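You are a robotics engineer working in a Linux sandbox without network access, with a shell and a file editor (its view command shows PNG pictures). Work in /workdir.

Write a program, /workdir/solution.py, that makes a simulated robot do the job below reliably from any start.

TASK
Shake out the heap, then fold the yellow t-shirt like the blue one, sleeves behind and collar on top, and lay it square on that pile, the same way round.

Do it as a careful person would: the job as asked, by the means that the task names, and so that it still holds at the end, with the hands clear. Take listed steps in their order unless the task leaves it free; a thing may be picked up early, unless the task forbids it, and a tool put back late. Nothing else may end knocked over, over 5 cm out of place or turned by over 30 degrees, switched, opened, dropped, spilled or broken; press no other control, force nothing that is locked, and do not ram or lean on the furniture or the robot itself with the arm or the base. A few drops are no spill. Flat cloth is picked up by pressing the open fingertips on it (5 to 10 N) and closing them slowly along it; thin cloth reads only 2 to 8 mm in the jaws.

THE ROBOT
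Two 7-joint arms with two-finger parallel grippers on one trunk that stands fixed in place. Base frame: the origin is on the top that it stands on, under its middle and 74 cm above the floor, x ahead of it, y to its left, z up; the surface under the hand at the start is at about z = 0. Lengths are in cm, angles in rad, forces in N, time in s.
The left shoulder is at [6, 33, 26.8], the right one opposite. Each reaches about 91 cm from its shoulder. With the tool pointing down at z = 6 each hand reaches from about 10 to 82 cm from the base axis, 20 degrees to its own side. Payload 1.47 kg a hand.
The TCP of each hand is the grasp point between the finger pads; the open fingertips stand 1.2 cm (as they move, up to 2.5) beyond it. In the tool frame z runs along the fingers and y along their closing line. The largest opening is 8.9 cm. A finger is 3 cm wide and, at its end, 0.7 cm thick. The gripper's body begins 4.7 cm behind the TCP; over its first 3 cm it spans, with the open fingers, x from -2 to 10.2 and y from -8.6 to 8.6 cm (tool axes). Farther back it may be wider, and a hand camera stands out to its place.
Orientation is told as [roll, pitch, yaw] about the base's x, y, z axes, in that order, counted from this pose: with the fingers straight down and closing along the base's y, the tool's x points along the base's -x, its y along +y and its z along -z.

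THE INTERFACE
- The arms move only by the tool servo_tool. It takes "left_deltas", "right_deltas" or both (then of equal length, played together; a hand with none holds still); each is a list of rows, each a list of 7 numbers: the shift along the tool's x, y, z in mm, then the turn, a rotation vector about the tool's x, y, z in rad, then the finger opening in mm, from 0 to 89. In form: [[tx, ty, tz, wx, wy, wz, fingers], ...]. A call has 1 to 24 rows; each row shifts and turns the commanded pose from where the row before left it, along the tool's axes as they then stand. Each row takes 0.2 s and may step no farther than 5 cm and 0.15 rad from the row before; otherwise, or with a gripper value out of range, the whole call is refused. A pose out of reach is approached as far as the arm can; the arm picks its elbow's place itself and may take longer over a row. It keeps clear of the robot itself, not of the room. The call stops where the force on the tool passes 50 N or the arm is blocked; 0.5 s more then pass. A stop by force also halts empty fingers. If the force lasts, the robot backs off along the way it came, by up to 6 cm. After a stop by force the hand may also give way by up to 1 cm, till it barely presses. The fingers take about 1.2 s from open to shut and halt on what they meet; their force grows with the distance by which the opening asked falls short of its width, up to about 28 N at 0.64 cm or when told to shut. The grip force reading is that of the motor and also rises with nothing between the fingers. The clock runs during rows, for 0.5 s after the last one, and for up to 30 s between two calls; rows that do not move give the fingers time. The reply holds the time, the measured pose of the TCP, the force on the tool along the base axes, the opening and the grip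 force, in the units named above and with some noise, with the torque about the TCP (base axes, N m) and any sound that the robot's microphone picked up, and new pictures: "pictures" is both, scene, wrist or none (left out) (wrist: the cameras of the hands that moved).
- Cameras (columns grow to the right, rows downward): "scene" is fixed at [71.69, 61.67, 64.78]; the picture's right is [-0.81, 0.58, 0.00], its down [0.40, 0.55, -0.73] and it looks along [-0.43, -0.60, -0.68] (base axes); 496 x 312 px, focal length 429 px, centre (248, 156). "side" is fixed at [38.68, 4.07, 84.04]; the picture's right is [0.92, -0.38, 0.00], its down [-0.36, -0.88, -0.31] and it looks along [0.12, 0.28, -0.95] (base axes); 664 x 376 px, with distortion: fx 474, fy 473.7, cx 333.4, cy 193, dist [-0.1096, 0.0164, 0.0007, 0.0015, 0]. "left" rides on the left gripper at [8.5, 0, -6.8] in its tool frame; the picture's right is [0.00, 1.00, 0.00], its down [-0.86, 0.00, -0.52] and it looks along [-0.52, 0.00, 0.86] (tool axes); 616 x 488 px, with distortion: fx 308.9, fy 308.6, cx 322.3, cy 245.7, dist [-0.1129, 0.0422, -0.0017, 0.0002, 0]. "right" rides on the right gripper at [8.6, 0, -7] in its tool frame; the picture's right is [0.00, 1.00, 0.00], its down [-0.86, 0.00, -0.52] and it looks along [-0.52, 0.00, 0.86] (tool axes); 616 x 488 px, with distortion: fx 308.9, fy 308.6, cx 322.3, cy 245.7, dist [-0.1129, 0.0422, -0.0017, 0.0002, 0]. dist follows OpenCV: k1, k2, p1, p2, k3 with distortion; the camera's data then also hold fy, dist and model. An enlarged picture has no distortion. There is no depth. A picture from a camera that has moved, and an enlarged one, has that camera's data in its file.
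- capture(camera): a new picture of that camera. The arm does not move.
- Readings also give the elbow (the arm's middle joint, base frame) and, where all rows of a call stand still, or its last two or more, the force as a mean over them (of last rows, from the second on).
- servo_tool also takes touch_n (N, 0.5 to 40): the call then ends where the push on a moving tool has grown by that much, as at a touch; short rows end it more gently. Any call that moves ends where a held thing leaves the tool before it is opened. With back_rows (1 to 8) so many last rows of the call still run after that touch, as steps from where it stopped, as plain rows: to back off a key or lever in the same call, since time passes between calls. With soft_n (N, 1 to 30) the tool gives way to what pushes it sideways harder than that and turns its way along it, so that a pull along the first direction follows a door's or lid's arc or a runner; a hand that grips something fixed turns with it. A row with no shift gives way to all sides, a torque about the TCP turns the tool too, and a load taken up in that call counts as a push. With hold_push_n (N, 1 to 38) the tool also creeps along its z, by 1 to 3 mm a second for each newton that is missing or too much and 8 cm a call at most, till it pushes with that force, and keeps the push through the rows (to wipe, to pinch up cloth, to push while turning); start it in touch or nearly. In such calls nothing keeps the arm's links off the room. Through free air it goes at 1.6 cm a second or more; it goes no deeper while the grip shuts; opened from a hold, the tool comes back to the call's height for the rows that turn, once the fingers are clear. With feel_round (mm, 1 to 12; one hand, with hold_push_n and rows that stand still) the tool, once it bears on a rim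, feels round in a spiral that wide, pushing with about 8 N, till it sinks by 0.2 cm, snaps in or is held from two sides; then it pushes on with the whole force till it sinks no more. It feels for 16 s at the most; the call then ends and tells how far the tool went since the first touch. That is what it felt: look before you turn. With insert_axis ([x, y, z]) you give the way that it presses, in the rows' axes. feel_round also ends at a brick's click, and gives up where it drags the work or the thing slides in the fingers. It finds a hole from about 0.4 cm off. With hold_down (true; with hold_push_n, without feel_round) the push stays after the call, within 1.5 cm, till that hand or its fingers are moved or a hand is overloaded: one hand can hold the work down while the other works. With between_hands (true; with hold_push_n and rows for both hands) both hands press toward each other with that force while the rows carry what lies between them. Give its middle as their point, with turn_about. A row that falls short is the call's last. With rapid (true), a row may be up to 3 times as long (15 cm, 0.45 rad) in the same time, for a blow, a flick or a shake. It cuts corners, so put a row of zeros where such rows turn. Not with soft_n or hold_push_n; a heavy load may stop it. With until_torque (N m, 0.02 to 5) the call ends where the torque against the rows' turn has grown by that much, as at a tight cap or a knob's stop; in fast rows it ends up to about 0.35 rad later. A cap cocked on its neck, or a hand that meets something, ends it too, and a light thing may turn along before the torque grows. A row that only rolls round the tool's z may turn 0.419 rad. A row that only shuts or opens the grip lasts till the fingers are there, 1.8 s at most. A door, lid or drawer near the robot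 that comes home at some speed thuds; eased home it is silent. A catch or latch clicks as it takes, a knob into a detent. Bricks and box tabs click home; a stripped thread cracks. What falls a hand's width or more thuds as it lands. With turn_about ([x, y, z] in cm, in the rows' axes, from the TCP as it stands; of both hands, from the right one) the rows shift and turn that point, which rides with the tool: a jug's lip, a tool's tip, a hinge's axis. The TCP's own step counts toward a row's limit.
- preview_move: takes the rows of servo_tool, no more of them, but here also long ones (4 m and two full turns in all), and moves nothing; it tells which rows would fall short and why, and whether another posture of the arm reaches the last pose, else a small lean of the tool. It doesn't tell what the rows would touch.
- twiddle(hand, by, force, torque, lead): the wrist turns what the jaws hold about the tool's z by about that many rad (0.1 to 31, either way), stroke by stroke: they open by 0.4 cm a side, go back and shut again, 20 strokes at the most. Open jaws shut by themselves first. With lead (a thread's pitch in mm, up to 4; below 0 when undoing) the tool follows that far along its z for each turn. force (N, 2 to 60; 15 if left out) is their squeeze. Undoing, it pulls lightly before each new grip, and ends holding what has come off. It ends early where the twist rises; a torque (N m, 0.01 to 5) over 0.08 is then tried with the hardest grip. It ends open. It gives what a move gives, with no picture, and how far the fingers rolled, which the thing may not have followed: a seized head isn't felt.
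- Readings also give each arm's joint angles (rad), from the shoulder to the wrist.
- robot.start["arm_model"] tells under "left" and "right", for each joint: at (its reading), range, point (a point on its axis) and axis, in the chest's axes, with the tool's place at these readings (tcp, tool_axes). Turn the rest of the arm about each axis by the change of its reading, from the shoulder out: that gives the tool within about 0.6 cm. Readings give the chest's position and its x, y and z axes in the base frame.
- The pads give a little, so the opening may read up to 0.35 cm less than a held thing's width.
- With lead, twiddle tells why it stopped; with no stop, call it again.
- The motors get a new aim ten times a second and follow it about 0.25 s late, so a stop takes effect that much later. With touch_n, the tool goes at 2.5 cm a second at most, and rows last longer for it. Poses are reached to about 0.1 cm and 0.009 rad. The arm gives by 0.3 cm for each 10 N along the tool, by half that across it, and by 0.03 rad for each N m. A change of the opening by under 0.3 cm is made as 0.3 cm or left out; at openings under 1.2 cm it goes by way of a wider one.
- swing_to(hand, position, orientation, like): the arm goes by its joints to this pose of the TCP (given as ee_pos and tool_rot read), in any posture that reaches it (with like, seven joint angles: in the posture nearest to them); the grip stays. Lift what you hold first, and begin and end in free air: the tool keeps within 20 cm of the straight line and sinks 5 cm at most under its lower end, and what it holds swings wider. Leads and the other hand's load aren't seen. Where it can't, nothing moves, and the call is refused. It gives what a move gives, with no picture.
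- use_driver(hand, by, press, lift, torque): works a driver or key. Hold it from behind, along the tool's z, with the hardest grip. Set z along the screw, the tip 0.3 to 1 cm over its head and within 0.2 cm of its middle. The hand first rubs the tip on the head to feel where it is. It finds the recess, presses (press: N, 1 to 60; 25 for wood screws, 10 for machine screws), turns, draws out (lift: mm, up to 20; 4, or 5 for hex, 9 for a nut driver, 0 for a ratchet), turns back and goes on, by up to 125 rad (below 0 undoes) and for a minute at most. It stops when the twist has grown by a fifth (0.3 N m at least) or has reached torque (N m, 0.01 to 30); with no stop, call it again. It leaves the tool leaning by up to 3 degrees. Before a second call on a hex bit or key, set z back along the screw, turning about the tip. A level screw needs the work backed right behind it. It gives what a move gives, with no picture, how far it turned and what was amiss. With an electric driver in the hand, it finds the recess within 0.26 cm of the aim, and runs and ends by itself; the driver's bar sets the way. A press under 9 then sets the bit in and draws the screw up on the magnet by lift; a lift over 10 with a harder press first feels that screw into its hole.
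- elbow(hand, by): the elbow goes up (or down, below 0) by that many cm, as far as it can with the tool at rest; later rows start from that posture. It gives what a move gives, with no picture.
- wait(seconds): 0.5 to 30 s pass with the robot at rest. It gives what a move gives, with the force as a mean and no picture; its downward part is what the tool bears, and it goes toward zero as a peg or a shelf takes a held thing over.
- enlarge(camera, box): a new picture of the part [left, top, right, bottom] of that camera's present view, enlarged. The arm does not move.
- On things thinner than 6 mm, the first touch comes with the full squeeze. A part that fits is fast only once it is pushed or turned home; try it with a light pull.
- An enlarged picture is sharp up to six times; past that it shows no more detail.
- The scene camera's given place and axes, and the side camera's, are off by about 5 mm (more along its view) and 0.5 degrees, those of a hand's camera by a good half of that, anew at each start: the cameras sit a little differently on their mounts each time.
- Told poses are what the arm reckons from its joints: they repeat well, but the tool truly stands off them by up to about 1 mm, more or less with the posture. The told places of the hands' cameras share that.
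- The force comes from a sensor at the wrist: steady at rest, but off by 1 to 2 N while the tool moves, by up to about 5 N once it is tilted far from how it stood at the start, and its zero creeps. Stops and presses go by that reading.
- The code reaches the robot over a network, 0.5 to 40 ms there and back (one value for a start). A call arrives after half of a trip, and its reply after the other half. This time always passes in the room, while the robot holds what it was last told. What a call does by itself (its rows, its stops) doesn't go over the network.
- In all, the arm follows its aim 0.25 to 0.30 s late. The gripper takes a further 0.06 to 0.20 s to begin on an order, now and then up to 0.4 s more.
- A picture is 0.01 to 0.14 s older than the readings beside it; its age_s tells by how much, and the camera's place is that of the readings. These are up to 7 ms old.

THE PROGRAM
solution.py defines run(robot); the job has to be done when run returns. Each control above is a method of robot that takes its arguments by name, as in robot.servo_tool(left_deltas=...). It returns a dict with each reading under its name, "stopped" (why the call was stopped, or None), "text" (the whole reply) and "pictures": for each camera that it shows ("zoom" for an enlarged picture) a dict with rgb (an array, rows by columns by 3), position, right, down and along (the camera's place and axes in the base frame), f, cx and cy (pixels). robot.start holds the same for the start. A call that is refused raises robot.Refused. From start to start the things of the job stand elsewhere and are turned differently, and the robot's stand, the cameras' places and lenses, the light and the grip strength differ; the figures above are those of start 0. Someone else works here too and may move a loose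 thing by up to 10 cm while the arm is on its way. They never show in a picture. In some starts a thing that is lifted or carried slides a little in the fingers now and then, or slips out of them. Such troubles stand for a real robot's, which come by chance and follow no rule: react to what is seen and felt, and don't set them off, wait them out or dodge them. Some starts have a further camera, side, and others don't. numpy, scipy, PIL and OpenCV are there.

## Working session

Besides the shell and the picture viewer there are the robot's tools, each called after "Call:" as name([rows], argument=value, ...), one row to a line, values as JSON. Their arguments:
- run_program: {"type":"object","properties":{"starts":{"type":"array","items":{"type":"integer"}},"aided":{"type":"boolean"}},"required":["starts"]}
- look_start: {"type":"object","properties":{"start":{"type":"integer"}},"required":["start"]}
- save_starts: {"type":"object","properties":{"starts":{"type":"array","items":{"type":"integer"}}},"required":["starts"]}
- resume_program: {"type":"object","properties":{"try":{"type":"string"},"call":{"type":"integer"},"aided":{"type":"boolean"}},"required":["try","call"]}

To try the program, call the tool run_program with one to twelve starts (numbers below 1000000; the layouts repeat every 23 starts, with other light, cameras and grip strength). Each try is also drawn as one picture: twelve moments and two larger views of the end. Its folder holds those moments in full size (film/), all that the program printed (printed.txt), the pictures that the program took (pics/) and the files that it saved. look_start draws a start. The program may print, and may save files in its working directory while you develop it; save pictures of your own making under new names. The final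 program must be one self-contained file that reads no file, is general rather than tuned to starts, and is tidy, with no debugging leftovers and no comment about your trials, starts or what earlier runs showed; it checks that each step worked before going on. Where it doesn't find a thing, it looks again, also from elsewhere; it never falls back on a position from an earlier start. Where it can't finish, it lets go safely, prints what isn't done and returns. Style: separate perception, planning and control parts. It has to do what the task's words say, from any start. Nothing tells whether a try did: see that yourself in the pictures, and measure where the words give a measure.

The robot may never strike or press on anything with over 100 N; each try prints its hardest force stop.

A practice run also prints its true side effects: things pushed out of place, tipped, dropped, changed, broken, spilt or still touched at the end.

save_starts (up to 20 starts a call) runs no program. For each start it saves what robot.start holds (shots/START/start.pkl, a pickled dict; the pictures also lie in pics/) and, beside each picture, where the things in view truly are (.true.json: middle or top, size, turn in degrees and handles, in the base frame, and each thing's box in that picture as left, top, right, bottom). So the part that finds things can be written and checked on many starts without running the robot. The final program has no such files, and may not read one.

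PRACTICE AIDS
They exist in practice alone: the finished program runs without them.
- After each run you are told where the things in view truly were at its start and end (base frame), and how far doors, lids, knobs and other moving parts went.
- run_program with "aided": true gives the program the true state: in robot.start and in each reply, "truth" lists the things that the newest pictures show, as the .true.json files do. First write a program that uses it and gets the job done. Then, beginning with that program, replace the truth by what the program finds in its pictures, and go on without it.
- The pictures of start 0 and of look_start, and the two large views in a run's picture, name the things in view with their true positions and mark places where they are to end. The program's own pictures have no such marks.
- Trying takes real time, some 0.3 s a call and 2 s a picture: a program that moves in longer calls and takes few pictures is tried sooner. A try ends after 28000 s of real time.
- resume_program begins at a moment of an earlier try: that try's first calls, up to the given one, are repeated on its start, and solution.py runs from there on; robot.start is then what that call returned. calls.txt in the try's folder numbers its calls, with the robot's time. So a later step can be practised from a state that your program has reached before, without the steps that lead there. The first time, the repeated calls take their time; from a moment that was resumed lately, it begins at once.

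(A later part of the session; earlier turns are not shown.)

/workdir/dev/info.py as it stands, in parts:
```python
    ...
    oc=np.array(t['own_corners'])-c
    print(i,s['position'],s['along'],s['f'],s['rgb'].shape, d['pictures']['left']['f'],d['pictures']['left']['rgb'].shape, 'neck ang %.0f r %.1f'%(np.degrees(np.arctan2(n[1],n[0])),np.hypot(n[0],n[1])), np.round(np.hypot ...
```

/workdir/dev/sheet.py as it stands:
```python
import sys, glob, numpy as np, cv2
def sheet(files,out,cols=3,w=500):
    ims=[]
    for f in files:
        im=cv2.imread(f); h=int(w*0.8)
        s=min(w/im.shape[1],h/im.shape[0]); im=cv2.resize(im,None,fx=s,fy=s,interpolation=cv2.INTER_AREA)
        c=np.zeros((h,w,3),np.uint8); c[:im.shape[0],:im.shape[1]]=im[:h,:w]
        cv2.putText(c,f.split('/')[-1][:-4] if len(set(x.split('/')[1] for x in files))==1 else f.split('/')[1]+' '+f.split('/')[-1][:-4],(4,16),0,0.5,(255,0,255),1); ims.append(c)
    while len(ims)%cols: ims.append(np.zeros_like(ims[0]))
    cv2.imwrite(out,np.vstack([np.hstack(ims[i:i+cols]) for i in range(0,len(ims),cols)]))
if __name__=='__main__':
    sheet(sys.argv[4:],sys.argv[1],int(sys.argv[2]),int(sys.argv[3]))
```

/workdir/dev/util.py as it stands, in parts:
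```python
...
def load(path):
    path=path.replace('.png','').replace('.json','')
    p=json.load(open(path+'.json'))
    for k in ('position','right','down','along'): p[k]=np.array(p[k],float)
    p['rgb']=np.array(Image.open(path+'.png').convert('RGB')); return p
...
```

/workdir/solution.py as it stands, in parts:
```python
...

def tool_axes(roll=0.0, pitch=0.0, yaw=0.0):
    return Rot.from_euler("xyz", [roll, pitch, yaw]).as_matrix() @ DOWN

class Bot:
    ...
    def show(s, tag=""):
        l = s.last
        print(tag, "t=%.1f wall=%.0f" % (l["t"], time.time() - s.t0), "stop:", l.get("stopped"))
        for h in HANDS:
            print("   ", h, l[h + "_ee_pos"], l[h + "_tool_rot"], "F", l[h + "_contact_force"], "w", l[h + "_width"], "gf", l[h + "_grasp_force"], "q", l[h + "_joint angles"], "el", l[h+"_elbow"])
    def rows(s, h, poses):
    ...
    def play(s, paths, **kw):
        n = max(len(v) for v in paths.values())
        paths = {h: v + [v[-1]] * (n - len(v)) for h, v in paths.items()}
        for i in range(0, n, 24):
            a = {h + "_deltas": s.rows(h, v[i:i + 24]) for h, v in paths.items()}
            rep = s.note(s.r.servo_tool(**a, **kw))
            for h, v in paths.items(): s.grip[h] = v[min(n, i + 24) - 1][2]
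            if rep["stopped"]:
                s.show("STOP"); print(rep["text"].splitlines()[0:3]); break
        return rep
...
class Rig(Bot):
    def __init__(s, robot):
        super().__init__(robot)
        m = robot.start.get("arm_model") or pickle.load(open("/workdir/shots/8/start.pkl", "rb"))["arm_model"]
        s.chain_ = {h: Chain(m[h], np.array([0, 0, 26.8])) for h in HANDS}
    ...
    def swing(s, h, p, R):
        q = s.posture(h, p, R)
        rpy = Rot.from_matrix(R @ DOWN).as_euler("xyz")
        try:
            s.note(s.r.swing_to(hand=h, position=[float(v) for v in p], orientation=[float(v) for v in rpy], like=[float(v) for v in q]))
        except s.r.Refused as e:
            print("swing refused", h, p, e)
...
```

Call:
run_program(starts=[8,1,9,11], aided=true)

```text
start 8: the program ran to its end; ended at 93 s after 50 calls; force stops 0; side effects: none; picture: runs/005_start8/film.png
truly, at the start (base frame, cm): yellow t-shirt middle [58.5, 34.7, 3.2], its own corners (two of the hem, then the upper outer ends) [[50.7, 33.1, 0.1], [57.8, 35.0, 0.1], [64.8, 25.7, 0.1], [51.9, 41.5, 0.1]], the middle of its top edge [67.1, 33.8, 0.5], 21% lying open
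truly, at the end (base frame, cm): yellow t-shirt middle [45.9, 24.8, 1.6], its own corners (two of the hem, then the upper outer ends) [[57.6, 17.7, 0.8], [49.5, 26.9, 1.9], [45.6, 31.2, 5.5], [44.2, 1.3, 0.7]], the middle of its top edge [52.0, 25.1, 0.2], 31% lying open; folded blue t-shirt middle [28.4, -39.4, 3.1], turned -91.0 degrees; folded green t-shirt middle [28.7, -39.5, 1.0], turned -92.0 degrees; checked napkin middle [54.8, -40.4, 2.2], its own corners [[63.6, -34.7, 0.1], [57.5, -45.5, 0.1], [56.9, -48.0, 0.1], [44.1, -28.5, 0.1]], 26% lying open
q 0.5,-0.7,0.2,2.1,0.6,0.6,-0.5 | r p 36.0,-31.9,25.1 F 0.1,0.0,0.2 w 8.89 g 0 q 0.8,-1.6,-1.7,2.7,0.1,1.1,-1.7
    truth [[35.4, -9.7, 44.9], [36.6, -6.4, 50.1], [35.1, -1.4, 64.7], [27.9, 2.4, 23.6]] [39.5, -6.8, 41.5] 0.12
#33 shake t=62.6 wall=242  l p 34.0,0.0,63.9 F 1.1,-0.8,-1.0 w 0.52 g 27 q 0.5,-0.7,0.2,2.1,0.6,0.5,-0.5 | r p 36.0,-31.9,25.1 F 0.1,-0.2,0.1 w 8.89 g 0 q 0.8,-1.6,-1.7,2.7,0.1,1.1,-1.7
    truth [[32.7, -10.9, 45.2], [35.2, -4.7, 48.6], [35.0, -1.5, 64.7], [28.3, 3.6, 23.0]] [37.6, -6.6, 40.8] 0.11
#37 laid t=71.4 wall=299  l p 40.2,30.0,10.2 F 0.1,-0.4,-0.4 w 0.52 g 27 q -0.0,-0.2,0.1,2.7,0.0,0.7,-1.0 | r p 39.9,-20.1,35.0 F -0.3,0.2,0.0 w 8.89 g 0 q 0.3,-0.6,-0.0,2.3,0.2,1.2,0.2
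    truth [[40.0, 15.5, 3.9], [37.3, 22.1, 3.7], [40.8, 28.8, 8.7], [33.2, 1.0, 0.8]] [40.0, 15.3, 2.5] 0.27
#40 over t=75.4 wall=327  l p 40.2,30.0,10.2 F 0.0,-0.4,-0.3 w 0.52 g 27 q -0.0,-0.2,0.1,2.7,0.0,0.7,-1.0 | r p 33.6,3.0,3.1 F 0.1,0.0,-0.1 w 4.00 g 0 q 0.7,0.3,0.2,2.3,-0.1,0.5,-0.3
#41 pinched t=80.2 wall=360  l p 40.2,30.0,10.2 F 0.0,-0.4,-0.3 w 0.52 g 27 q -0.0,-0.2,0.1,2.7,0.0,0.7,-1.0 | r p 33.8,3.3,2.7 F -0.8,0.5,6.8 w 0.36 g 26 q 0.7,0.3,0.2,2.3,-0.1,0.5,-0.3
#43 both t=83.0 wall=395  l p 40.0,26.9,36.1 F 0.5,-22.8,-0.9 w 0.52 g 27 q 0.1,-0.4,0.1,2.1,0.1,1.5,-1.5 | r p 39.9,-18.9,35.8 F -0.8,22.5,-0.3 w 0.36 g 26 q 0.3,-0.4,0.0,2.0,0.0,1.5,-1.2
    truth [[45.3, 15.4, 25.2], [42.1, 15.5, 30.6], [40.0, 25.5, 34.6], [39.9, -21.1, 33.9]] [41.3, 6.4, 27.1] 0.18
#46 STOP t=85.7 wall=424 stopped in row 4 (left hand): the arm was blocked (hand on something outside); the commanded pose is now the measured one l p 45.1,27.9,33.5 F 0.1,-5.8,-0.2 w 0.44 g 26 q 1.6,-0.7,-1.0,2.0,-0.6,1.6,-0.9 | r p 45.1,-20.6,33.3 F -0.2,5.9,-0.6 w 0.36 g 27 q 0.3,-0.2,0.0,2.0,0.0,1.4,-1.3
['t: 85.7', 'left_ee_pos: [45.13, 27.92, 33.54]', 'left_tool_rot: [0.005, 0.002, 1.555]']
#46 down t=85.7 wall=424 stopped in row 4 (left hand): the arm was blocked (hand on something outside); the commanded pose is now the measured one l p 45.1,27.9,33.5 F 0.1,-5.8,-0.2 w 0.44 g 26 q 1.6,-0.7,-1.0,2.0,-0.6,1.6,-0.9 | r p 45.1,-20.6,33.3 F -0.2,5.9,-0.6 w 0.36 g 27 q 0.3,-0.2,0.0,2.0,0.0,1.4,-1.3
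    truth [[57.6, 17.7, 0.8], [49.5, 26.9, 1.9], [45.6, 31.2, 5.5], [44.2, 1.3, 0.7]] [52.0, 25.1, 0.2] 0.31
#50 end t=93.2 wall=445  l p 32.0,5.2,41.2 F 1.2,-0.7,-0.1 w 6.03 g 0 q 0.9,-0.6,0.2,2.2,-0.5,1.2,1.1 | r p 36.0,-42.1,30.1 F -0.2,0.3,0.0 w 6.01 g 0 q -0.3,-0.6,-0.0,2.4,-0.0,1.4,-0.3

start 1: the program ran to its end; ended at 68 s after 29 calls; force stops 0; side effects: none; picture: runs/005_start1/film.png
truly, at the start (base frame, cm): yellow t-shirt middle [50.1, 25.8, 3.2], its own corners (two of the hem, then the upper outer ends) [[42.6, 23.3, 0.1], [49.4, 25.9, 0.1], [57.5, 17.5, 0.1], [42.9, 31.8, 0.1]], the middle of its top edge [58.8, 25.7, 0.5], 21% lying open
truly, at the end (base frame, cm): yellow t-shirt middle [42.8, -15.6, 2.1], its own corners (two of the hem, then the upper outer ends) [[55.8, -34.1, 0.2], [50.1, -23.0, 0.1], [36.1, 5.7, 0.7], [37.1, -22.4, 2.0]], the middle of its top edge [39.4, -8.6, 0.2], 27% lying open; folded blue t-shirt middle [27.6, -50.2, 3.1], turned -82.0 degrees; folded green t-shirt middle [28.0, -49.5, 1.0], turned -82.0 degrees; checked napkin middle [54.8, -50.4, 2.2], its own corners [[63.7, -44.6, 0.1], [57.5, -55.5, 0.1], [56.9, -58.0, 0.1], [44.1, -38.5, 0.1]], 26% lying open
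 [34.2, 11.9, 20.5]] [30.8, -3.9, 40.8] 0.14
#16 laid t=42.5 wall=260  l p 40.0,30.0,10.0 F 0.1,-0.6,0.4 w 0.65 g 4 q -0.0,-0.2,0.1,2.7,0.0,0.7,-1.0 | r p 40.0,-20.0,34.9 F -0.2,-0.2,-1.0 w 8.87 g 0 q 0.3,-0.6,-0.1,2.3,0.2,1.2,0.2
    truth [[33.1, -8.3, 1.2], [42.7, 10.0, 1.3], [40.8, 28.7, 8.2], [40.0, 5.6, 0.1]] [29.0, 20.1, 0.2] 0.35
#19 over t=45.7 wall=281  l p 40.0,30.0,10.1 F 0.1,-0.5,0.2 w 0.65 g 4 q -0.0,-0.2,0.1,2.7,0.0,0.7,-1.0 | r p 33.5,-6.3,3.0 F -0.3,0.2,0.0 w 3.96 g 0 q 0.7,0.1,0.1,2.6,-0.0,0.5,-0.6
#20 pinched t=54.9 wall=329  l p 40.0,30.0,10.1 F 0.2,-0.5,0.4 w 0.65 g 5 q -0.0,-0.2,0.1,2.7,0.0,0.7,-1.0 | r p 33.6,-6.2,2.5 F 0.0,-0.7,8.0 w 0.59 g 4 q 0.7,0.1,0.1,2.6,-0.0,0.4,-0.6
#22 STOP t=57.6 wall=350 stopped in row 10 (left hand): the held thing left the tool; the commanded pose is now the measured one l p 40.1,27.9,36.0 F 0.0,-0.3,0.4 w 0.00 g 18 q 0.1,-0.4,0.1,2.1,0.0,1.5,-1.5 | r p 40.0,-20.2,35.6 F 0.3,-0.2,-0.5 w 0.59 g 4 q 0.5,-0.4,-0.1,2.1,-0.0,1.5,-1.2
['t: 57.6', 'left_ee_pos: [40.13, 27.94, 36.0]', 'left_tool_rot: [0.003, -0.003, 1.571]']
#22 both t=57.6 wall=350 stopped in row 10 (left hand): the held thing left the tool; the commanded pose is now the measured one l p 40.1,27.9,36.0 F 0.0,-0.3,0.4 w 0.00 g 18 q 0.1,-0.4,0.1,2.1,0.0,1.5,-1.5 | r p 40.0,-20.2,35.6 F 0.3,-0.2,-0.5 w 0.59 g 4 q 0.5,-0.4,-0.1,2.1,-0.0,1.5,-1.2
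    truth [[40.1, -22.6, 34.0], [43.6, -26.7, 9.7], [36.2, 6.2, 0.5], [38.4, -31.2, 6.6]] [39.5, -8.3, 0.2] 0.17
#25 STOP t=61.2 wall=370 stopped in row 3 (left hand): the arm was blocked (hand on something outside); the commanded pose is now the measured one l p 43.9,27.8,33.5 F -0.1,-0.3,0.3 w 0.00 g 18 q 1.5,-0.8,-1.0,2.0,-0.6,1.6,-0.9 | r p 45.3,-20.6,33.1 F -0.5,-0.3,-0.4 w 0.59 g 4 q 0.5,-0.2,-0.1,2.0,-0.0,1.4,-1.2
['t: 61.2', 'left_ee_pos: [43.85, 27.82, 33.49]', 'left_tool_rot: [0.005, 0.0, 1.567]']
#25 down t=61.2 wall=370 stopped in row 3 (left hand): the arm was blocked (hand on something outside); the commanded pose is now the measured one l p 43.9,27.8,33.5 F -0.1,-0.3,0.3 w 0.00 g 18 q 1.5,-0.8,-1.0,2.0,-0.6,1.6,-0.9 | r p 45.3,-20.6,33.1 F -0.5,-0.3,-0.4 w 0.59 g 4 q 0.5,-0.2,-0.1,2.0,-0.0,1.4,-1.2
    truth [[55.8, -34.1, 0.2], [50.1, -23.0, 0.1], [36.1, 5.7, 0.7], [37.1, -22.4, 2.0]] [39.4, -8.6, 0.2] 0.27
#29 end t=67.5 wall=391  l p 31.8,5.0,41.4 F -0.9,0.2,-0.3 w 5.97 g 0 q 0.9,-0.6,0.1,2.2,-0.5,1.2,1.1 | r p 36.1,-42.0,29.9 F 0.3,-0.5,-0.1 w 5.97 g 0 q -0.1,-0.6,-0.1,2.3,-0.1,1.4,-0.2

start 9: the program ran to its end; ended at 68 s after 29 calls; force stops 0; side effects: none; picture: runs/005_start9/film.png
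truly, at the start (base frame, cm): yellow t-shirt middle [54.8, 16.7, 3.2], its own corners (two of the hem, then the upper outer ends) [[47.0, 15.0, 0.1], [54.0, 16.9, 0.1], [61.1, 7.6, 0.1], [48.2, 23.5, 0.1]], the middle of its top edge [63.4, 15.7, 0.5], 20% lying open
truly, at the end (base frame, cm): yellow t-shirt middle [44.7, 27.0, 2.9], its own corners (two of the hem, then the upper outer ends) [[47.6, 8.1, 0.5], [52.7, 31.0, 0.2], [41.6, 23.8, 5.4], [40.5, 17.2, 0.1]], the middle of its top edge [37.7, 37.3, 0.9], 24% lying open; folded blue t-shirt middle [26.6, -48.6, 3.1], turned -99.0 degrees; folded green t-shirt middle [26.8, -49.3, 1.0], turned -100.0 degrees; checked napkin middle [54.8, -50.4, 2.2], its own corners [[63.7, -44.6, 0.1], [57.5, -55.5, 0.1], [56.9, -58.0, 0.1], [44.1, -38.5, 0.1]], 26% lying open
l=180  l p 34.1,0.0,63.9 F -0.3,0.1,-0.6 w 0.63 g 3 q 0.4,-0.7,0.2,2.1,0.7,0.6,-0.5 | r p 36.0,-32.1,25.0 F 0.4,-2.5,0.6 w 8.88 g 0 q 0.8,-1.7,-1.8,2.6,0.0,1.1,-1.7
    truth [[37.0, -7.1, 17.5], [30.7, 6.3, 34.5], [35.3, -1.8, 64.9], [35.6, -1.4, 19.2]] [28.4, -6.1, 41.9] 0.1
#12 shake t=36.4 wall=204  l p 34.0,-0.0,64.0 F -0.5,0.3,-0.3 w 0.63 g 4 q 0.5,-0.7,0.2,2.1,0.7,0.6,-0.5 | r p 36.0,-32.1,25.0 F 0.5,-2.5,0.3 w 8.88 g 0 q 0.8,-1.7,-1.8,2.6,0.0,1.1,-1.7
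    truth [[36.7, 2.3, 16.8], [33.6, 12.2, 36.3], [35.3, -1.8, 65.0], [34.4, 9.0, 20.0]] [33.5, -5.4, 40.6] 0.12
#16 laid t=44.3 wall=259  l p 40.0,30.1,10.2 F 0.6,0.0,-0.1 w 0.63 g 4 q -0.1,-0.2,0.1,2.7,0.0,0.7,-1.0 | r p 39.9,-20.0,35.1 F 0.5,-0.5,0.2 w 8.88 g 0 q 0.3,-0.6,-0.1,2.3,0.2,1.2,0.2
    truth [[36.7, -8.5, 0.7], [48.5, 7.7, 0.2], [40.8, 28.6, 8.3], [34.6, -1.2, 0.8]] [30.7, 17.4, 0.2] 0.36
#19 over t=47.7 wall=282  l p 40.0,30.1,10.2 F 0.2,-0.5,-0.3 w 0.63 g 4 q -0.1,-0.2,0.1,2.7,0.0,0.7,-1.0 | r p 37.0,-6.6,3.0 F 0.6,0.1,0.3 w 3.99 g 0 q 0.7,0.2,0.0,2.5,-0.0,0.5,-0.8
#20 pinched t=56.9 wall=345  l p 40.0,30.1,10.2 F 0.2,-0.6,-0.3 w 0.63 g 4 q -0.1,-0.2,0.1,2.7,0.0,0.7,-1.0 | r p 37.1,-6.5,2.8 F -0.8,0.2,7.6 w 0.59 g 6 q 0.7,0.2,0.0,2.5,-0.0,0.5,-0.8
#22 both t=59.5 wall=366  l p 39.8,27.8,36.1 F 0.0,-4.8,-0.8 w 0.63 g 4 q 0.0,-0.5,0.1,2.1,0.1,1.5,-1.5 | r p 39.7,-19.9,35.7 F 0.1,4.8,-0.3 w 0.56 g 3 q 0.5,-0.4,-0.1,2.1,-0.0,1.5,-1.2
    truth [[39.8, -22.0, 33.7], [42.3, 2.6, 20.3], [39.8, 26.2, 34.2], [41.5, -3.9, 6.7]] [40.4, 20.2, 15.0] 0.14
#25 STOP t=62.4 wall=392 stopped in row 4 (right hand): the held thing left the tool; the commanded pose is now the measured one l p 45.1,28.1,33.4 F 0.5,0.0,-0.5 w 0.59 g 3 q 1.5,-0.7,-1.0,2.0,-0.6,1.6,-0.9 | r p 45.4,-20.6,33.1 F 0.1,-0.1,0.4 w 0.00 g 22 q 0.5,-0.2,-0.2,2.0,-0.0,1.4,-1.2
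['t: 62.4', 'left_ee_pos: [45.08, 28.06, 33.39]', 'left_tool_rot: [0.007, 0.0, 1.56]']
#25 down t=62.4 wall=392 stopped in row 4 (right hand): the held thing left the tool; the commanded pose is now the measured one l p 45.1,28.1,33.4 F 0.5,0.0,-0.5 w 0.59 g 3 q 1.5,-0.7,-1.0,2.0,-0.6,1.6,-0.9 | r p 45.4,-20.6,33.1 F 0.1,-0.1,0.4 w 0.00 g 22 q 0.5,-0.2,-0.2,2.0,-0.0,1.4,-1.2
    truth [[47.6, 8.1, 0.5], [52.7, 31.0, 0.2], [41.6, 23.8, 5.4], [40.5, 17.2, 0.1]] [37.7, 37.3, 0.9] 0.24
#29 end t=68.4 wall=411  l p 31.9,4.8,41.4 F 0.0,-0.1,0.0 w 6.01 g 0 q 0.9,-0.6,0.2,2.2,-0.4,1.2,1.1 | r p 36.0,-42.0,29.9 F 0.1,-0.2,0.2 w 6.01 g 0 q -0.1,-0.6,-0.1,2.3,-0.1,1.4,-0.2

start 11: the program ran to its end; ended at 67 s after 29 calls; force stops 0; side effects: none; picture: runs/005_start11/film.png
truly, at the start (base frame, cm): yellow t-shirt middle [49.8, 25.9, 3.2], its own corners (two of the hem, then the upper outer ends) [[42.0, 27.3, 0.1], [49.3, 26.4, 0.1], [52.3, 15.1, 0.1], [46.3, 34.7, 0.1]], the middle of its top edge [57.4, 21.7, 0.5], 20% lying open
truly, at the end (base frame, cm): yellow t-shirt middle [45.5, -3.0, 1.8], its own corners (two of the hem, then the upper outer ends) [[49.2, -30.1, 0.2], [49.0, -7.2, 0.7], [38.2, 15.0, 1.3], [50.1, -8.6, 0.1]], the middle of its top edge [46.8, 10.4, 0.2], 26% lying open; folded blue t-shirt middle [25.9, -48.8, 3.1], turned -98.0 degrees; folded green t-shirt middle [26.1, -49.5, 1.0], turned -99.0 degrees; checked napkin middle [54.8, -50.4, 2.2], its own corners [[63.6, -44.7, 0.1], [57.5, -55.5, 0.1], [56.9, -58.0, 0.1], [44.1, -38.5, 0.1]], 26% lying open
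 q 0.4,-0.7,0.2,2.1,0.7,0.6,-0.5 | r p 36.0,-32.0,25.1 F 0.3,-0.1,1.2 w 8.89 g 0 q 0.8,-1.7,-1.8,2.7,-0.0,1.1,-1.7
    truth [[41.9, -6.5, 18.0], [29.8, 2.7, 34.0], [34.9, -1.3, 64.6], [31.8, -0.1, 19.1]] [32.0, -9.8, 42.3] 0.1
#12 shake t=33.2 wall=208  l p 34.0,-0.1,64.0 F -0.2,0.3,-0.7 w 0.50 g 28 q 0.5,-0.7,0.2,2.1,0.7,0.6,-0.5 | r p 36.0,-32.0,25.1 F 0.1,0.2,1.0 w 8.89 g 0 q 0.8,-1.7,-1.8,2.7,-0.0,1.1,-1.7
    truth [[40.5, 3.8, 17.5], [41.7, 8.4, 34.9], [34.9, -1.3, 64.7], [35.0, 12.9, 20.9]] [32.2, -3.8, 40.4] 0.12
#16 laid t=41.6 wall=270  l p 40.1,30.1,10.1 F -0.6,-0.4,-0.2 w 0.50 g 28 q -0.0,-0.2,0.1,2.7,0.0,0.7,-1.0 | r p 39.8,-20.1,35.0 F 0.1,-0.1,0.4 w 8.89 g 0 q 0.4,-0.6,-0.1,2.3,0.2,1.2,0.2
    truth [[42.5, -8.8, 1.0], [46.9, 9.5, 0.2], [40.7, 29.1, 8.8], [39.2, 1.0, 0.1]] [30.9, 17.8, 0.2] 0.32
#19 over t=45.2 wall=294  l p 40.1,30.1,10.1 F -0.2,0.1,0.0 w 0.50 g 28 q -0.0,-0.2,0.1,2.7,0.0,0.7,-1.0 | r p 42.5,-6.8,3.0 F 0.2,0.0,0.3 w 4.03 g 0 q 0.7,0.3,-0.0,2.3,0.0,0.5,-1.0
#20 pinched t=54.5 wall=343  l p 40.1,30.1,10.1 F -0.4,0.0,-0.2 w 0.50 g 27 q -0.0,-0.2,0.1,2.7,0.0,0.7,-1.0 | r p 42.5,-6.7,2.7 F -0.8,0.9,5.2 w 0.47 g 6 q 0.7,0.3,-0.0,2.3,0.0,0.5,-1.0
#22 both t=57.1 wall=364  l p 40.0,27.7,36.0 F -0.7,-4.6,-0.4 w 0.47 g 28 q 0.0,-0.4,0.1,2.1,0.0,1.5,-1.5 | r p 39.8,-19.8,35.8 F 0.1,5.6,-0.4 w 0.47 g 6 q 0.5,-0.4,-0.1,2.1,-0.0,1.5,-1.1
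    truth [[39.8, -21.7, 33.5], [42.4, 4.0, 19.2], [40.0, 26.6, 34.6], [43.0, -3.0, 7.4]] [39.5, 20.5, 14.9] 0.15
#25 STOP t=59.6 wall=386 stopped in row 4 (left hand): the arm was blocked (hand on something outside); the commanded pose is now the measured one l p 45.1,27.6,33.5 F -0.8,-4.8,-0.2 w 0.50 g 28 q 1.5,-0.7,-1.0,2.0,-0.6,1.6,-0.9 | r p 45.2,-20.1,33.3 F 0.1,5.0,-0.4 w 0.47 g 6 q 0.5,-0.2,-0.2,2.0,-0.0,1.4,-1.2
['t: 59.6', 'left_ee_pos: [45.06, 27.55, 33.49]', 'left_tool_rot: [0.009, 0.01, 1.555]']
#25 down t=59.6 wall=386 stopped in row 4 (left hand): the arm was blocked (hand on something outside); the commanded pose is now the measured one l p 45.1,27.6,33.5 F -0.8,-4.8,-0.2 w 0.50 g 28 q 1.5,-0.7,-1.0,2.0,-0.6,1.6,-0.9 | r p 45.2,-20.1,33.3 F 0.1,5.0,-0.4 w 0.47 g 6 q 0.5,-0.2,-0.2,2.0,-0.0,1.4,-1.2
    truth [[49.2, -30.1, 0.2], [49.0, -7.2, 0.7], [38.2, 15.0, 1.3], [50.1, -8.6, 0.1]] [46.8, 10.4, 0.2] 0.26
#29 end t=66.9 wall=411  l p 31.9,4.9,41.4 F -0.1,0.5,0.2 w 5.90 g 0 q 0.9,-0.6,0.2,2.2,-0.4,1.2,1.1 | r p 36.1,-42.3,30.0 F 0.0,-0.3,0.1 w 5.98 g 0 q -0.1,-0.6,-0.1,2.3,-0.1,1.4,-0.2
```

```bash
cd /workdir; ls runs; cat runs/*5_start8/printed.txt | cut -c1-260
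```

```text
003_start8
004_start8
005_start1
005_start11
005_start8
005_start9
#2 swing t=7.8 wall=8  l p 35.3,54.2,37.3 F 0.1,-0.3,-0.2 w 8.89 g 0 q -0.9,-0.4,0.2,2.0,0.1,1.5,2.4 | r p 40.0,-20.0,25.0 F -0.1,0.3,0.1 w 8.89 g 0 q 0.3,-0.4,0.0,2.3,0.0,1.2,0.4
#3 swing t=11.1 wall=13  l p 42.0,24.9,30.0 F -0.1,-0.3,-0.6 w 8.89 g 0 q 0.2,-0.4,0.0,2.2,0.0,1.3,0.2 | r p 40.0,-20.0,25.0 F -0.1,0.3,0.0 w 8.89 g 0 q 0.3,-0.4,0.0,2.3,0.0,1.2,0.4
#6 STOP t=16.7 wall=21 stopped in row 13 (right hand): the force on the tool changed by as much as was asked; the commanded pose now lies on the row's line, as far along as the tool got l p 42.0,25.0,30.0 F 0.0,-0.2,-0.7 w 8.89 g 0 q 0.2,-0.4,0.0,2.2,0.0,1.3,0
['t: 16.7', 'left_ee_pos: [42.02, 24.98, 30.02]', 'left_tool_rot: [0.002, -0.002, -3.14]']
89 [40.03, -9.94, 1.21] [-0.2, 0.2, 0.7] 8.89 1.2
#10 STOP t=22.0 wall=27 stopped in row 8 (right hand): the force on the tool changed by as much as was asked; the commanded pose now lies on the row's line, as far along as the tool got l p 42.0,25.0,30.0 F -0.1,-0.2,-0.6 w 8.89 g 0 q 0.2,-0.4,0.0,2.2,0.0,1.3,
['t: 22.0', 'left_ee_pos: [42.02, 24.98, 30.02]', 'left_tool_rot: [0.002, -0.002, -3.14]']
60 [40.03, -9.99, 2.08] [0.2, 0.1, 0.8] 6.01 2.104236531947503
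#14 STOP t=26.9 wall=34 stopped in row 7 (right hand): the force on the tool changed by as much as was asked; the commanded pose now lies on the row's line, as far along as the tool got l p 42.0,25.0,30.0 F 0.0,-0.2,-0.5 w 8.89 g 0 q 0.2,-0.4,0.0,2.2,0.0,1.3,0
['t: 26.9', 'left_ee_pos: [42.02, 24.98, 30.02]', 'left_tool_rot: [0.002, -0.002, -3.14]']
40 [40.0, -10.0, 2.4] [0.0, 0.2, 0.2] 4.0 2.420304561440041
#18 STOP t=31.8 wall=41 stopped in row 6 (right hand): the force on the tool changed by as much as was asked; the commanded pose now lies on the row's line, as far along as the tool got l p 42.0,25.0,30.0 F 0.0,-0.2,-0.5 w 8.89 g 0 q 0.2,-0.4,0.0,2.2,0.0,1.3,0
['t: 31.8', 'left_ee_pos: [42.02, 24.98, 30.02]', 'left_tool_rot: [0.002, -0.002, -3.14]']
20 [40.01, -10.05, 2.49] [-0.3, 0.2, 0.2] 2.0 2.5398295877015498
#22 STOP t=36.3 wall=47 stopped in row 7 (right hand): the force on the tool changed by as much as was asked; the commanded pose now lies on the row's line, as far along as the tool got l p 42.0,25.0,30.0 F -0.1,-0.1,-0.6 w 8.89 g 0 q 0.2,-0.4,0.0,2.2,0.0,1.3,
['t: 36.3', 'left_ee_pos: [42.02, 24.98, 30.02]', 'left_tool_rot: [0.002, -0.002, -3.14]']
0 [40.0, -9.98, 2.44] [-0.2, -0.3, 0.4] 0.0 2.4757966588288927
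#27 over t=42.9 wall=64  l p 63.7,27.3,3.0 F -0.7,0.5,0.5 w 3.95 g 0 q 0.1,0.6,-0.0,1.8,0.0,0.7,-0.9 | r p 40.0,-20.1,24.9 F -0.2,0.3,0.1 w 8.89 g 0 q 0.3,-0.4,0.1,2.4,0.0,1.2,0.3
#28 pinched t=52.1 wall=159  l p 63.8,27.3,2.9 F -1.0,-1.0,7.5 w 0.83 g 5 q 0.1,0.6,-0.0,1.8,0.0,0.7,-0.9 | r p 40.0,-20.1,24.9 F -0.1,0.4,0.0 w 8.89 g 0 q 0.3,-0.4,0.1,2.4,0.0,1.2,0.3
#31 STOP t=59.4 wall=212 stopped in row 5 (right hand): the arm was blocked; the commanded pose is now the measured one l p 34.0,0.1,63.9 F 1.2,-1.3,-0.6 w 0.52 g 27 q 0.5,-0.7,0.2,2.1,0.6,0.6,-0.5 | r p 36.0,-31.9,25.1 F 0.1,0.0,0.2 w 8.89 g 0 q 0.8,-1.6,-1.7
['t: 59.4', 'left_ee_pos: [34.02, 0.06, 63.86]', 'left_tool_rot: [-0.011, 1.253, 2.192]']
#31 lifted t=59.4 wall=212 stopped in row 5 (right hand): the arm was blocked; the commanded pose is now the measured one l p 34.0,0.1,63.9 F 1.2,-1.3,-0.6 w 0.52 g 27 q 0.5,-0.7,0.2,2.1,0.6,0.6,-0.5 | r p 36.0,-31.9,25.1 F 0.1,0.0,0.2 w 8.89 g 0 q 0.8,-1.6,-1
    truth [[35.4, -9.7, 44.9], [36.6, -6.4, 50.1], [35.1, -1.4, 64.7], [27.9, 2.4, 23.6]] [39.5, -6.8, 41.5] 0.12
#33 shake t=62.6 wall=242  l p 34.0,0.0,63.9 F 1.1,-0.8,-1.0 w 0.52 g 27 q 0.5,-0.7,0.2,2.1,0.6,0.5,-0.5 | r p 36.0,-31.9,25.1 F 0.1,-0.2,0.1 w 8.89 g 0 q 0.8,-1.6,-1.7,2.7,0.1,1.1,-1.7
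    truth [[32.7, -10.9, 45.2], [35.2, -4.7, 48.6], [35.0, -1.5, 64.7], [28.3, 3.6, 23.0]] [37.6, -6.6, 40.8] 0.11
#37 laid t=71.4 wall=299  l p 40.2,30.0,10.2 F 0.1,-0.4,-0.4 w 0.52 g 27 q -0.0,-0.2,0.1,2.7,0.0,0.7,-1.0 | r p 39.9,-20.1,35.0 F -0.3,0.2,0.0 w 8.89 g 0 q 0.3,-0.6,-0.0,2.3,0.2,1.2,0.2
    truth [[40.0, 15.5, 3.9], [37.3, 22.1, 3.7], [40.8, 28.8, 8.7], [33.2, 1.0, 0.8]] [40.0, 15.3, 2.5] 0.27
#40 over t=75.4 wall=327  l p 40.2,30.0,10.2 F 0.0,-0.4,-0.3 w 0.52 g 27 q -0.0,-0.2,0.1,2.7,0.0,0.7,-1.0 | r p 33.6,3.0,3.1 F 0.1,0.0,-0.1 w 4.00 g 0 q 0.7,0.3,0.2,2.3,-0.1,0.5,-0.3
#41 pinched t=80.2 wall=360  l p 40.2,30.0,10.2 F 0.0,-0.4,-0.3 w 0.52 g 27 q -0.0,-0.2,0.1,2.7,0.0,0.7,-1.0 | r p 33.8,3.3,2.7 F -0.8,0.5,6.8 w 0.36 g 26 q 0.7,0.3,0.2,2.3,-0.1,0.5,-0.3
#43 both t=83.0 wall=395  l p 40.0,26.9,36.1 F 0.5,-22.8,-0.9 w 0.52 g 27 q 0.1,-0.4,0.1,2.1,0.1,1.5,-1.5 | r p 39.9,-18.9,35.8 F -0.8,22.5,-0.3 w 0.36 g 26 q 0.3,-0.4,0.0,2.0,0.0,1.5,-1.2
    truth [[45.3, 15.4, 25.2], [42.1, 15.5, 30.6], [40.0, 25.5, 34.6], [39.9, -21.1, 33.9]] [41.3, 6.4, 27.1] 0.18
#46 STOP t=85.7 wall=424 stopped in row 4 (left hand): the arm was blocked (hand on something outside); the commanded pose is now the measured one l p 45.1,27.9,33.5 F 0.1,-5.8,-0.2 w 0.44 g 26 q 1.6,-0.7,-1.0,2.0,-0.6,1.6,-0.9 | r p 45.1,-20.6,33.3 F -0.2,5.9
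['t: 85.7', 'left_ee_pos: [45.13, 27.92, 33.54]', 'left_tool_rot: [0.005, 0.002, 1.555]']
#46 down t=85.7 wall=424 stopped in row 4 (left hand): the arm was blocked (hand on something outside); the commanded pose is now the measured one l p 45.1,27.9,33.5 F 0.1,-5.8,-0.2 w 0.44 g 26 q 1.6,-0.7,-1.0,2.0,-0.6,1.6,-0.9 | r p 45.1,-20.6,33.3 F -0.2,5.9
    truth [[57.6, 17.7, 0.8], [49.5, 26.9, 1.9], [45.6, 31.2, 5.5], [44.2, 1.3, 0.7]] [52.0, 25.1, 0.2] 0.31
#50 end t=93.2 wall=445  l p 32.0,5.2,41.2 F 1.2,-0.7,-0.1 w 6.03 g 0 q 0.9,-0.6,0.2,2.2,-0.5,1.2,1.1 | r p 36.0,-42.1,30.1 F -0.2,0.3,0.0 w 6.01 g 0 q -0.3,-0.6,-0.0,2.4,-0.0,1.4,-0.3
```

```bash
cd /workdir; python3 dev/sheet.py view/a.png 4 400 $(ls runs/005_start11/pics/*.png | grep -v 000_); ls runs/005_start11/pics/*.png | wc -l
```

```text
16
```

View /workdir/view/a.png

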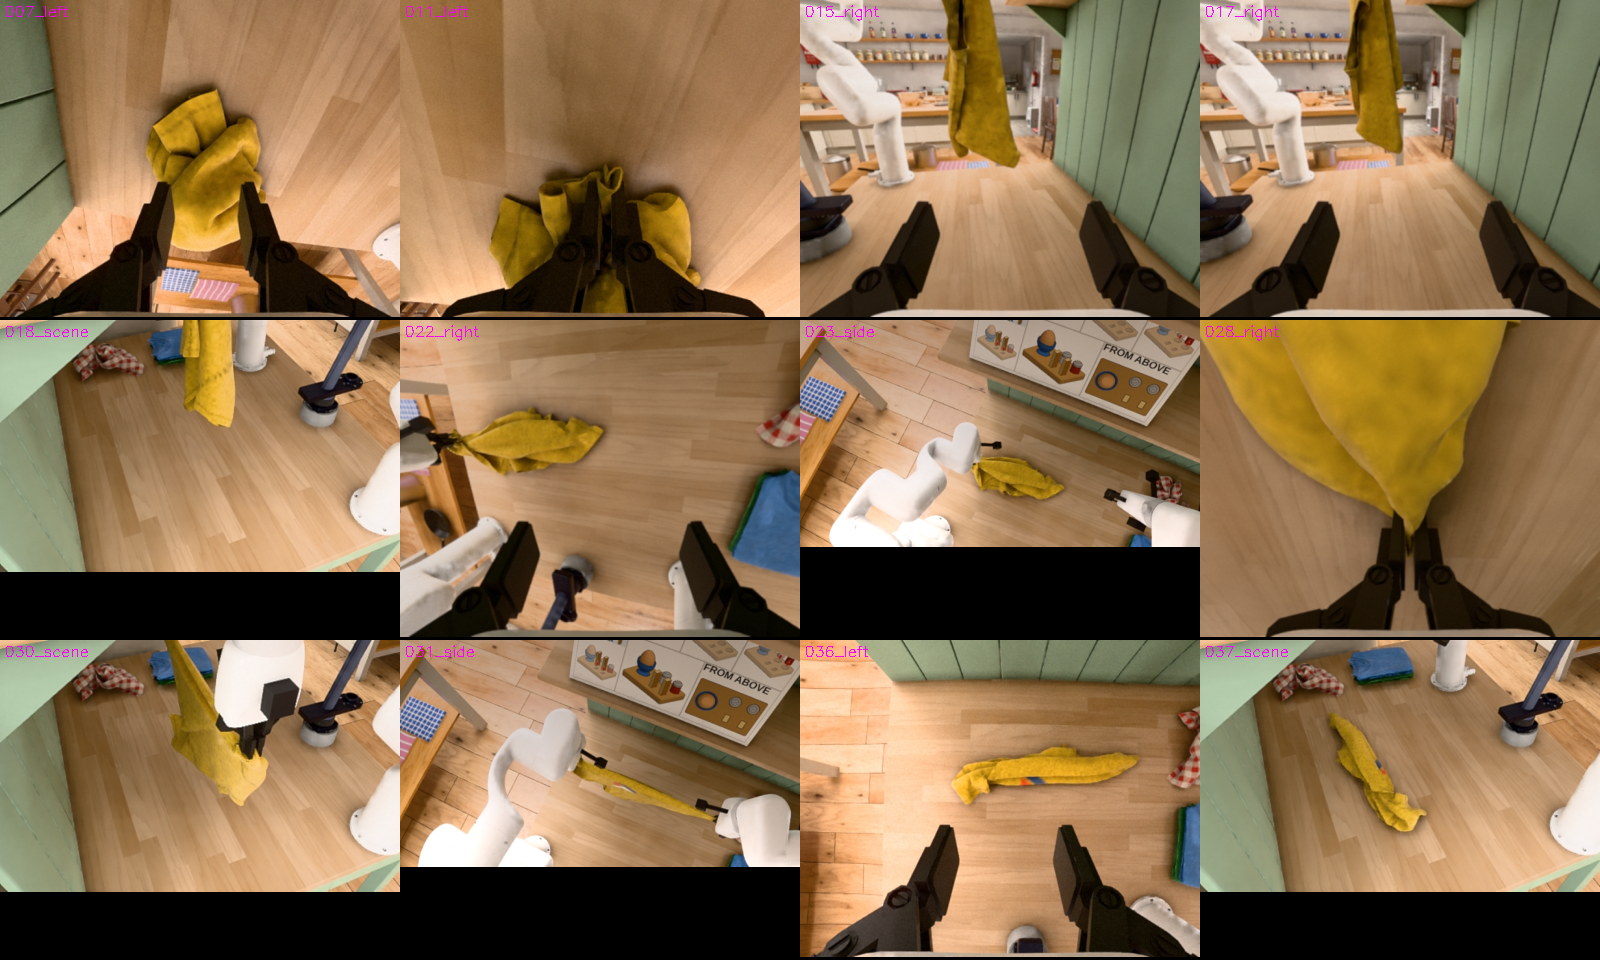

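```bash
mkdir -p /workdir/src; cd /workdir; cat > src/00_head.py <<'E'
"""Shake out a crumpled t-shirt, fold it like the one on the pile and lay it on that pile.

Lengths are in cm and angles in rad, in the robot's base frame; finger openings are in mm.
"""
import math
from dataclasses import dataclass

import cv2
import numpy as np
from scipy import ndimage, optimize
from scipy.spatial.transform import Rotation

HANDS = ("left", "right")
UP = np.array([0.0, 0.0, 1.0])


class Trouble(Exception):
    """A step did not work."""


# ----------------------------------------------------------------------------- geometry

def unit(v):
    v = np.asarray(v, float)
    return v / max(np.linalg.norm(v), 1e-9)


def wrap(angle):
    return (angle + math.pi) % (2 * math.pi) - math.pi


def heading(v):
    return math.atan2(v[1], v[0])


def towards(angle):
    return np.array([math.cos(angle), math.sin(angle)])


def left_of(v):
    return np.array([-v[1], v[0]])


def at(xy, z):
    return np.array([xy[0], xy[1], z], float)


def turn(axis, angle):
    return cv2.Rodrigues(unit(axis) * float(angle))[0]


def turn_between(a, b):
    """Rotation vector of the shortest turn from one direction to another."""
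    normal = np.cross(a, b)
    return unit(normal) * math.atan2(np.linalg.norm(normal), np.dot(a, b))


def tool_axes(fingers, camera_side):
    """Axes of a tool whose fingers point one way and whose camera stands out to a side."""
    z = unit(fingers)
    x = unit(camera_side - z * np.dot(camera_side, z))
    return np.column_stack([x, np.cross(z, x), z])


def other(hand):
    return "right" if hand == "left" else "left"


def side_of(hand):
    return 1.0 if hand == "left" else -1.0

E
cat > src/40_control.py <<'E'

# ----------------------------------------------------------------------------- control

FINGERS_DOWN = np.diag([-1.0, 1.0, -1.0])
OPEN, SHUT = 89.0, 0.0
ROWS_PER_CALL, ROW_TURN = 24, 0.135


@dataclass
class Pose:
    """Place, axes and finger opening of a tool; None keeps what was before."""
    p: np.ndarray = None
    axes: np.ndarray = None
    grip: float = None

    def after(self, before):
        return Pose(before.p if self.p is None else np.asarray(self.p, float),
                    before.axes if self.axes is None else self.axes,
                    before.grip if self.grip is None else self.grip)


class Arm:
    """Kinematics of one arm."""

    def __init__(self, model, chest):
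        self.readings = np.array(model["at"])
        self.limits = np.array(model["range"])
        self.points = np.array(model["point"]) + chest
        self.joint_axes = np.array([unit(a) for a in model["axis"]])
        self.tcp = np.array(model["tcp"]) + chest
        self.tool = np.array(model["tool_axes"]).T
        self.shoulder = self.points[0]

    def forward(self, angles):
        axes, shift, points, joint_axes = np.eye(3), np.zeros(3), [], []
        for point, axis, change in zip(self.points, self.joint_axes, angles - self.readings):
            points.append(axes @ point + shift)
            joint_axes.append(axes @ axis)
            step = turn(axis, change)
            shift = shift + axes @ (point - step @ point)
            axes = axes @ step
        return axes @ self.tcp + shift, axes @ self.tool, np.array(points), np.array(joint_axes)

    def posture(self, p, axes):
        """Joint angles for a pose with the elbow up, and the distance by which they miss it."""
        sense = self.joint_axes[0][2]
        angles = np.array([sense * heading(p - self.shoulder), -0.2, 0, 1.9, 0, 1.2, -sense * self.spin(p, axes)])
        for _ in range(40):
            tcp, tool, points, joint_axes = self.forward(angles)
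            error = np.r_[(p - tcp) / 30, Rotation.from_matrix(axes @ tool.T).as_rotvec()]
            if np.linalg.norm(error) < 1e-3:
                break
            jacobian = np.vstack([np.cross(joint_axes, tcp - points).T / 30, joint_axes.T])
            inverse = jacobian.T @ np.linalg.inv(jacobian @ jacobian.T + 1e-3 * np.eye(6))
            step = inverse @ error - (np.eye(7) - inverse @ jacobian)[:, 2] * 0.3 * angles[2]
            angles = np.clip(angles + step * min(1, 0.4 / np.abs(step).max()), *self.limits.T)
        return angles, 30 * np.linalg.norm(error)

    def spin(self, p, axes):
        """How far the wrist is turned from the middle of its range."""
        outward = at(unit((p - self.shoulder)[:2]), 1.0)
        neutral = tool_axes(axes[:, 2], outward)
        return math.atan2(axes[:, 0] @ neutral[:, 1], axes[:, 0] @ neutral[:, 0])

    def sweep(self, start, end):
        """The turn between two poses as a tilt and a roll that stays within the wrist's range."""
        tilt = turn_between(start.axes[:, 2], end.axes[:, 2])
        tilted = cv2.Rodrigues(tilt)[0] @ start.axes
        roll = math.atan2(end.axes[:, 0] @ tilted[:, 1], end.axes[:, 0] @ tilted[:, 0])
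        spins = [self.spin(start.p + (end.p - start.p) * k, self.axes_at(start, tilt, roll, k))
                 for k in np.linspace(0, 1, 7)]
        return tilt, roll + spins[-1] - np.unwrap(spins)[-1]

    @staticmethod
    def axes_at(start, tilt, roll, share):
        return cv2.Rodrigues(tilt * share)[0] @ start.axes @ turn(UP, roll * share)


class Hands:
    """Moves both tools along poses in the base frame and keeps the newest readings."""

    def __init__(self, robot):
        self.robot = robot
        self.reading = robot.start
        chest = np.array(robot.start["chest position"])
        self.arm = {h: Arm(robot.start["arm_model"][h], chest) for h in HANDS}
        self.grip = {h: OPEN for h in HANDS}

    def call(self, control, **arguments):
        reply = getattr(self.robot, control)(**arguments)
        if "left_ee_pos" in reply:
            self.reading = reply
        return reply

    def pose(self, hand):
        angles = self.reading[hand + "_tool_rot"]
        axes = Rotation.from_euler("xyz", angles).as_matrix() @ FINGERS_DOWN
        return Pose(np.array(self.reading[hand + "_ee_pos"], float), axes, self.grip[hand])

    def width(self, hand):
        return self.reading[hand + "_width"]

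    def force(self, hand):
        return np.array(self.reading[hand + "_contact_force"], float)

    def picture(self, camera):
        return self.call("capture", camera=camera)["pictures"][camera]

    def wait(self, seconds):
        self.call("wait", seconds=seconds)

    def play(self, paths, **options):
        """Runs one row for each pose of the paths; returns why it was stopped, if it was."""
        count = len(next(iter(paths.values())))
        for first in range(0, count, ROWS_PER_CALL):
            parts = {h: path[first:first + ROWS_PER_CALL] for h, path in paths.items()}
            rows = {h + "_deltas": self.rows(h, part) for h, part in parts.items()}
            stopped = self.call("servo_tool", **rows, **options)["stopped"]
            self.grip.update({h: part[-1].grip for h, part in parts.items()})
            if stopped:
                return stopped
        return None

    def rows(self, hand, path):
        before, rows = self.pose(hand), []
        for pose in path:
            shift = before.axes.T @ (pose.p - before.p) * 10
            rotation = Rotation.from_matrix(before.axes.T @ pose.axes).as_rotvec()
            rows.append([float(v) for v in (*shift, *rotation, pose.grip)])
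            before = pose
        return rows

    def paths(self, legs, step):
        """Poses along straight legs; each leg maps hands to goals and may name its own step."""
        hands = [h for h in HANDS if any(h in leg for leg in legs)]
        now = {h: self.pose(h) for h in hands}
        paths = {h: [] for h in hands}
        for leg in legs:
            goals = {h: leg.get(h, Pose()).after(now[h]) for h in hands}
            sweeps = {h: self.arm[h].sweep(now[h], goals[h]) for h in hands}
            count = max(max(np.linalg.norm(goals[h].p - now[h].p) / leg.get("step", step),
                            math.hypot(np.linalg.norm(sweeps[h][0]), sweeps[h][1]) / ROW_TURN) for h in hands)
            count = max(1, math.ceil(count))
            for h in hands:
                paths[h] += [Pose(now[h].p + (goals[h].p - now[h].p) * k / count,
                                  Arm.axes_at(now[h], *sweeps[h], k / count), goals[h].grip)
                             for k in range(1, count + 1)]
            now = goals
        return paths

    def move(self, *legs, step=4.2, **options):
        return self.play(self.paths(legs, step), **options)

    def swing(self, hand, pose):
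        """Goes to a pose by the joints, into the posture with the elbow up."""
        angles, _ = self.arm[hand].posture(pose.p, pose.axes)
        rpy = Rotation.from_matrix(pose.axes @ FINGERS_DOWN).as_euler("xyz")
        return self.call("swing_to", hand=hand, position=[float(v) for v in pose.p],
                         orientation=[float(v) for v in rpy], like=[float(v) for v in angles])["stopped"]


CAMERA_ON_TOOL = np.array([8.55, 0.0, -6.9])
CAMERA_TILT = 0.543


def viewing_pose(eye, target, top=(1.0, 0.0, 0.0)):
    """Tool pose that puts the hand's camera at the eye, aimed at the target."""
    aimed = tool_axes(np.subtract(target, eye), np.asarray(top, float))
    axes = aimed @ turn((0, 1, 0), CAMERA_TILT)
    return Pose(np.asarray(eye, float) - axes @ CAMERA_ON_TOOL, axes, OPEN)

E
cat > dev/dbg.py <<'E'

# ---- development only
import time as _time, pickle as _pickle, os as _os, traceback as _tb
_T0 = _time.time()
_LOG = open("log.txt", "a", buffering=1)
def log(*a):
    print(*[np.round(x, 2).tolist() if isinstance(x, (np.ndarray, float)) else x for x in a], file=_LOG)
_call = Hands.call
Hands.n = 0
Hands.truth = None
def _logged(s, control, **a):
    try:
        rep = _call(s, control, **a)
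    except Exception as e:
        log("REFUSED", control, e); raise
    s.n += 1
    if rep.get("truth"):
        for t in rep["truth"]:
            if t["name"].startswith("yellow"): s.truth = t
    l = s.reading
    f = lambda v, n=1: ",".join("%.*f" % (n, x) for x in v)
    if control in ("capture", "enlarge"):
        t = s.truth
        log("#%d pic %s" % (s.n, a.get("camera")), *([t["own_corners"], t["neck"], t["lies_open"]] if t else []))
    else:
        opts = {k: v for k, v in a.items() if not k.endswith("deltas") and k not in ("like", "orientation", "position")}
        n = len(a.get("left_deltas") or a.get("right_deltas") or [])
        hs = [h for h in HANDS if h + "_deltas" in a or a.get("hand") == h or control == "wait"]
        log("#%d %s %d %s t=%.1f w=%.0f" % (s.n, control[:5], n, opts or "", l["t"], _time.time() - _T0), " | ".join("%s p %s F %s w %.2f g %.0f q %s" % (h[0], f(l[h + "_ee_pos"]), f(l[h + "_contact_force"]), l[h + "_width"], l[h + "_grasp_force"], f(l[h + "_joint angles"])) for h in hs), ("STOP " + rep["stopped"][:110]) if rep.get("stopped") else "")
        for line in rep["text"].splitlines():
            if not line.startswith(("t:", "left", "right", "chest", "stopped")): log("     !", line[:200])
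    return rep
Hands.call = _logged
E
cat > dev/e4.py <<'E'
def run(robot):
    H = Hands(robot)
    try: log("file ok", _os.path.exists("/workdir/mk.sh"), _os.getcwd())
    except Exception as e: log(e)
    H.move({h: Pose(at((36, side_of(h) * 30), 32)) for h in ["right"]})
    H.swing("right", viewing_pose((32, -42, 40), (27, -42, 0)))
    H.swing("left", viewing_pose((36, 10, 55), (28, 10, 0)))
    H.picture("left"); H.picture("right")
    H.move({"right": viewing_pose((42, -28, 32), (25, -44, 0)), "left": viewing_pose((40, 22, 42), (52, 25, 0))})
    H.picture("left"); H.picture("right")
E
cat > mk.sh <<'E'
cd /workdir; cat src/*.py dev/dbg.py $@ > solution.py; python3 -m py_compile solution.py; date
E
sh mk.sh dev/e4.py
cat > dev/t.py <<'E'
exec(open('solution.py').read().split('# ---- development')[0])
import pickle
np.set_printoptions(precision=2,suppress=True,linewidth=150)
class R: start=pickle.load(open('shots/8/start.pkl','rb'))
H=Hands(R)
for h,P in (("right", viewing_pose((32, -42, 40), (27, -42, 0))),("left", viewing_pose((36, 10, 55), (28, 10, 0))),("left",Pose(at((40,0),3),tool_axes(-UP,[0,1,0]))),("right",Pose(at((40,0),3),tool_axes(-UP,[0,1,0])))):
    print(P.p,P.axes[:,2],H.arm[h].posture(P.p,P.axes),H.arm[h].spin(P.p,P.axes))
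E
python3 dev/t.py
```

```text
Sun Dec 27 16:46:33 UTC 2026
[ 26.99 -42.    30.22] [ 0.41  0.   -0.91] (array([-0.35, -1.31, -0.16,  2.79,  0.01,  1.27, -0.43]), np.float64(0.0016926318477572158)) -0.30617965977716377
[30.8  10.   45.32] [ 0.39  0.   -0.92] (array([ 0.57, -0.65,  0.24,  2.05, -0.14,  1.44,  0.78]), np.float64(0.0061457668312859095)) -0.5689122472941347
[40.  0.  3.] [-0. -0. -1.] (array([-0.12,  0.56,  0.9 ,  2.19, -0.7 ,  0.7 , -3.05]), np.float64(12.001527588618845)) -2.3414128283323232
[40.  0.  3.] [-0. -0. -1.] (array([ 0.83,  0.35, -0.06,  2.23,  0.04,  0.56, -0.83]), np.float64(0.000790986391568227)) -0.7998769246636379
```

```bash
cd /workdir; sed -i 's/0, 1.2, -sense \* self.spin/0, 1.2, sense * self.spin/' src/40_control.py; sh mk.sh dev/e4.py; python3 dev/t.py
```

```text
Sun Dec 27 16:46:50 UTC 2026
[ 26.99 -42.    30.22] [ 0.41  0.   -0.91] (array([-0.45, -1.3 , -0.11,  2.79,  0.09,  1.28, -0.51]), np.float64(0.001192753836883647)) -0.30617965977716377
[30.8  10.   45.32] [ 0.39  0.   -0.92] (array([ 0.77, -0.62,  0.12,  2.05, -0.23,  1.46,  0.88]), np.float64(0.002952350766908067)) -0.5689122472941347
[40.  0.  3.] [-0. -0. -1.] (array([ 0.77,  0.35, -0.  ,  2.23, -0.  ,  0.56,  2.34]), np.float64(0.0007769954661721554)) -2.3414128283323232
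[40.  0.  3.] [-0. -0. -1.] (array([ 0.77,  0.35,  0.  ,  2.23, -0.  ,  0.56, -0.8 ]), np.float64(0.0007739307923704659)) -0.7998769246636379
```

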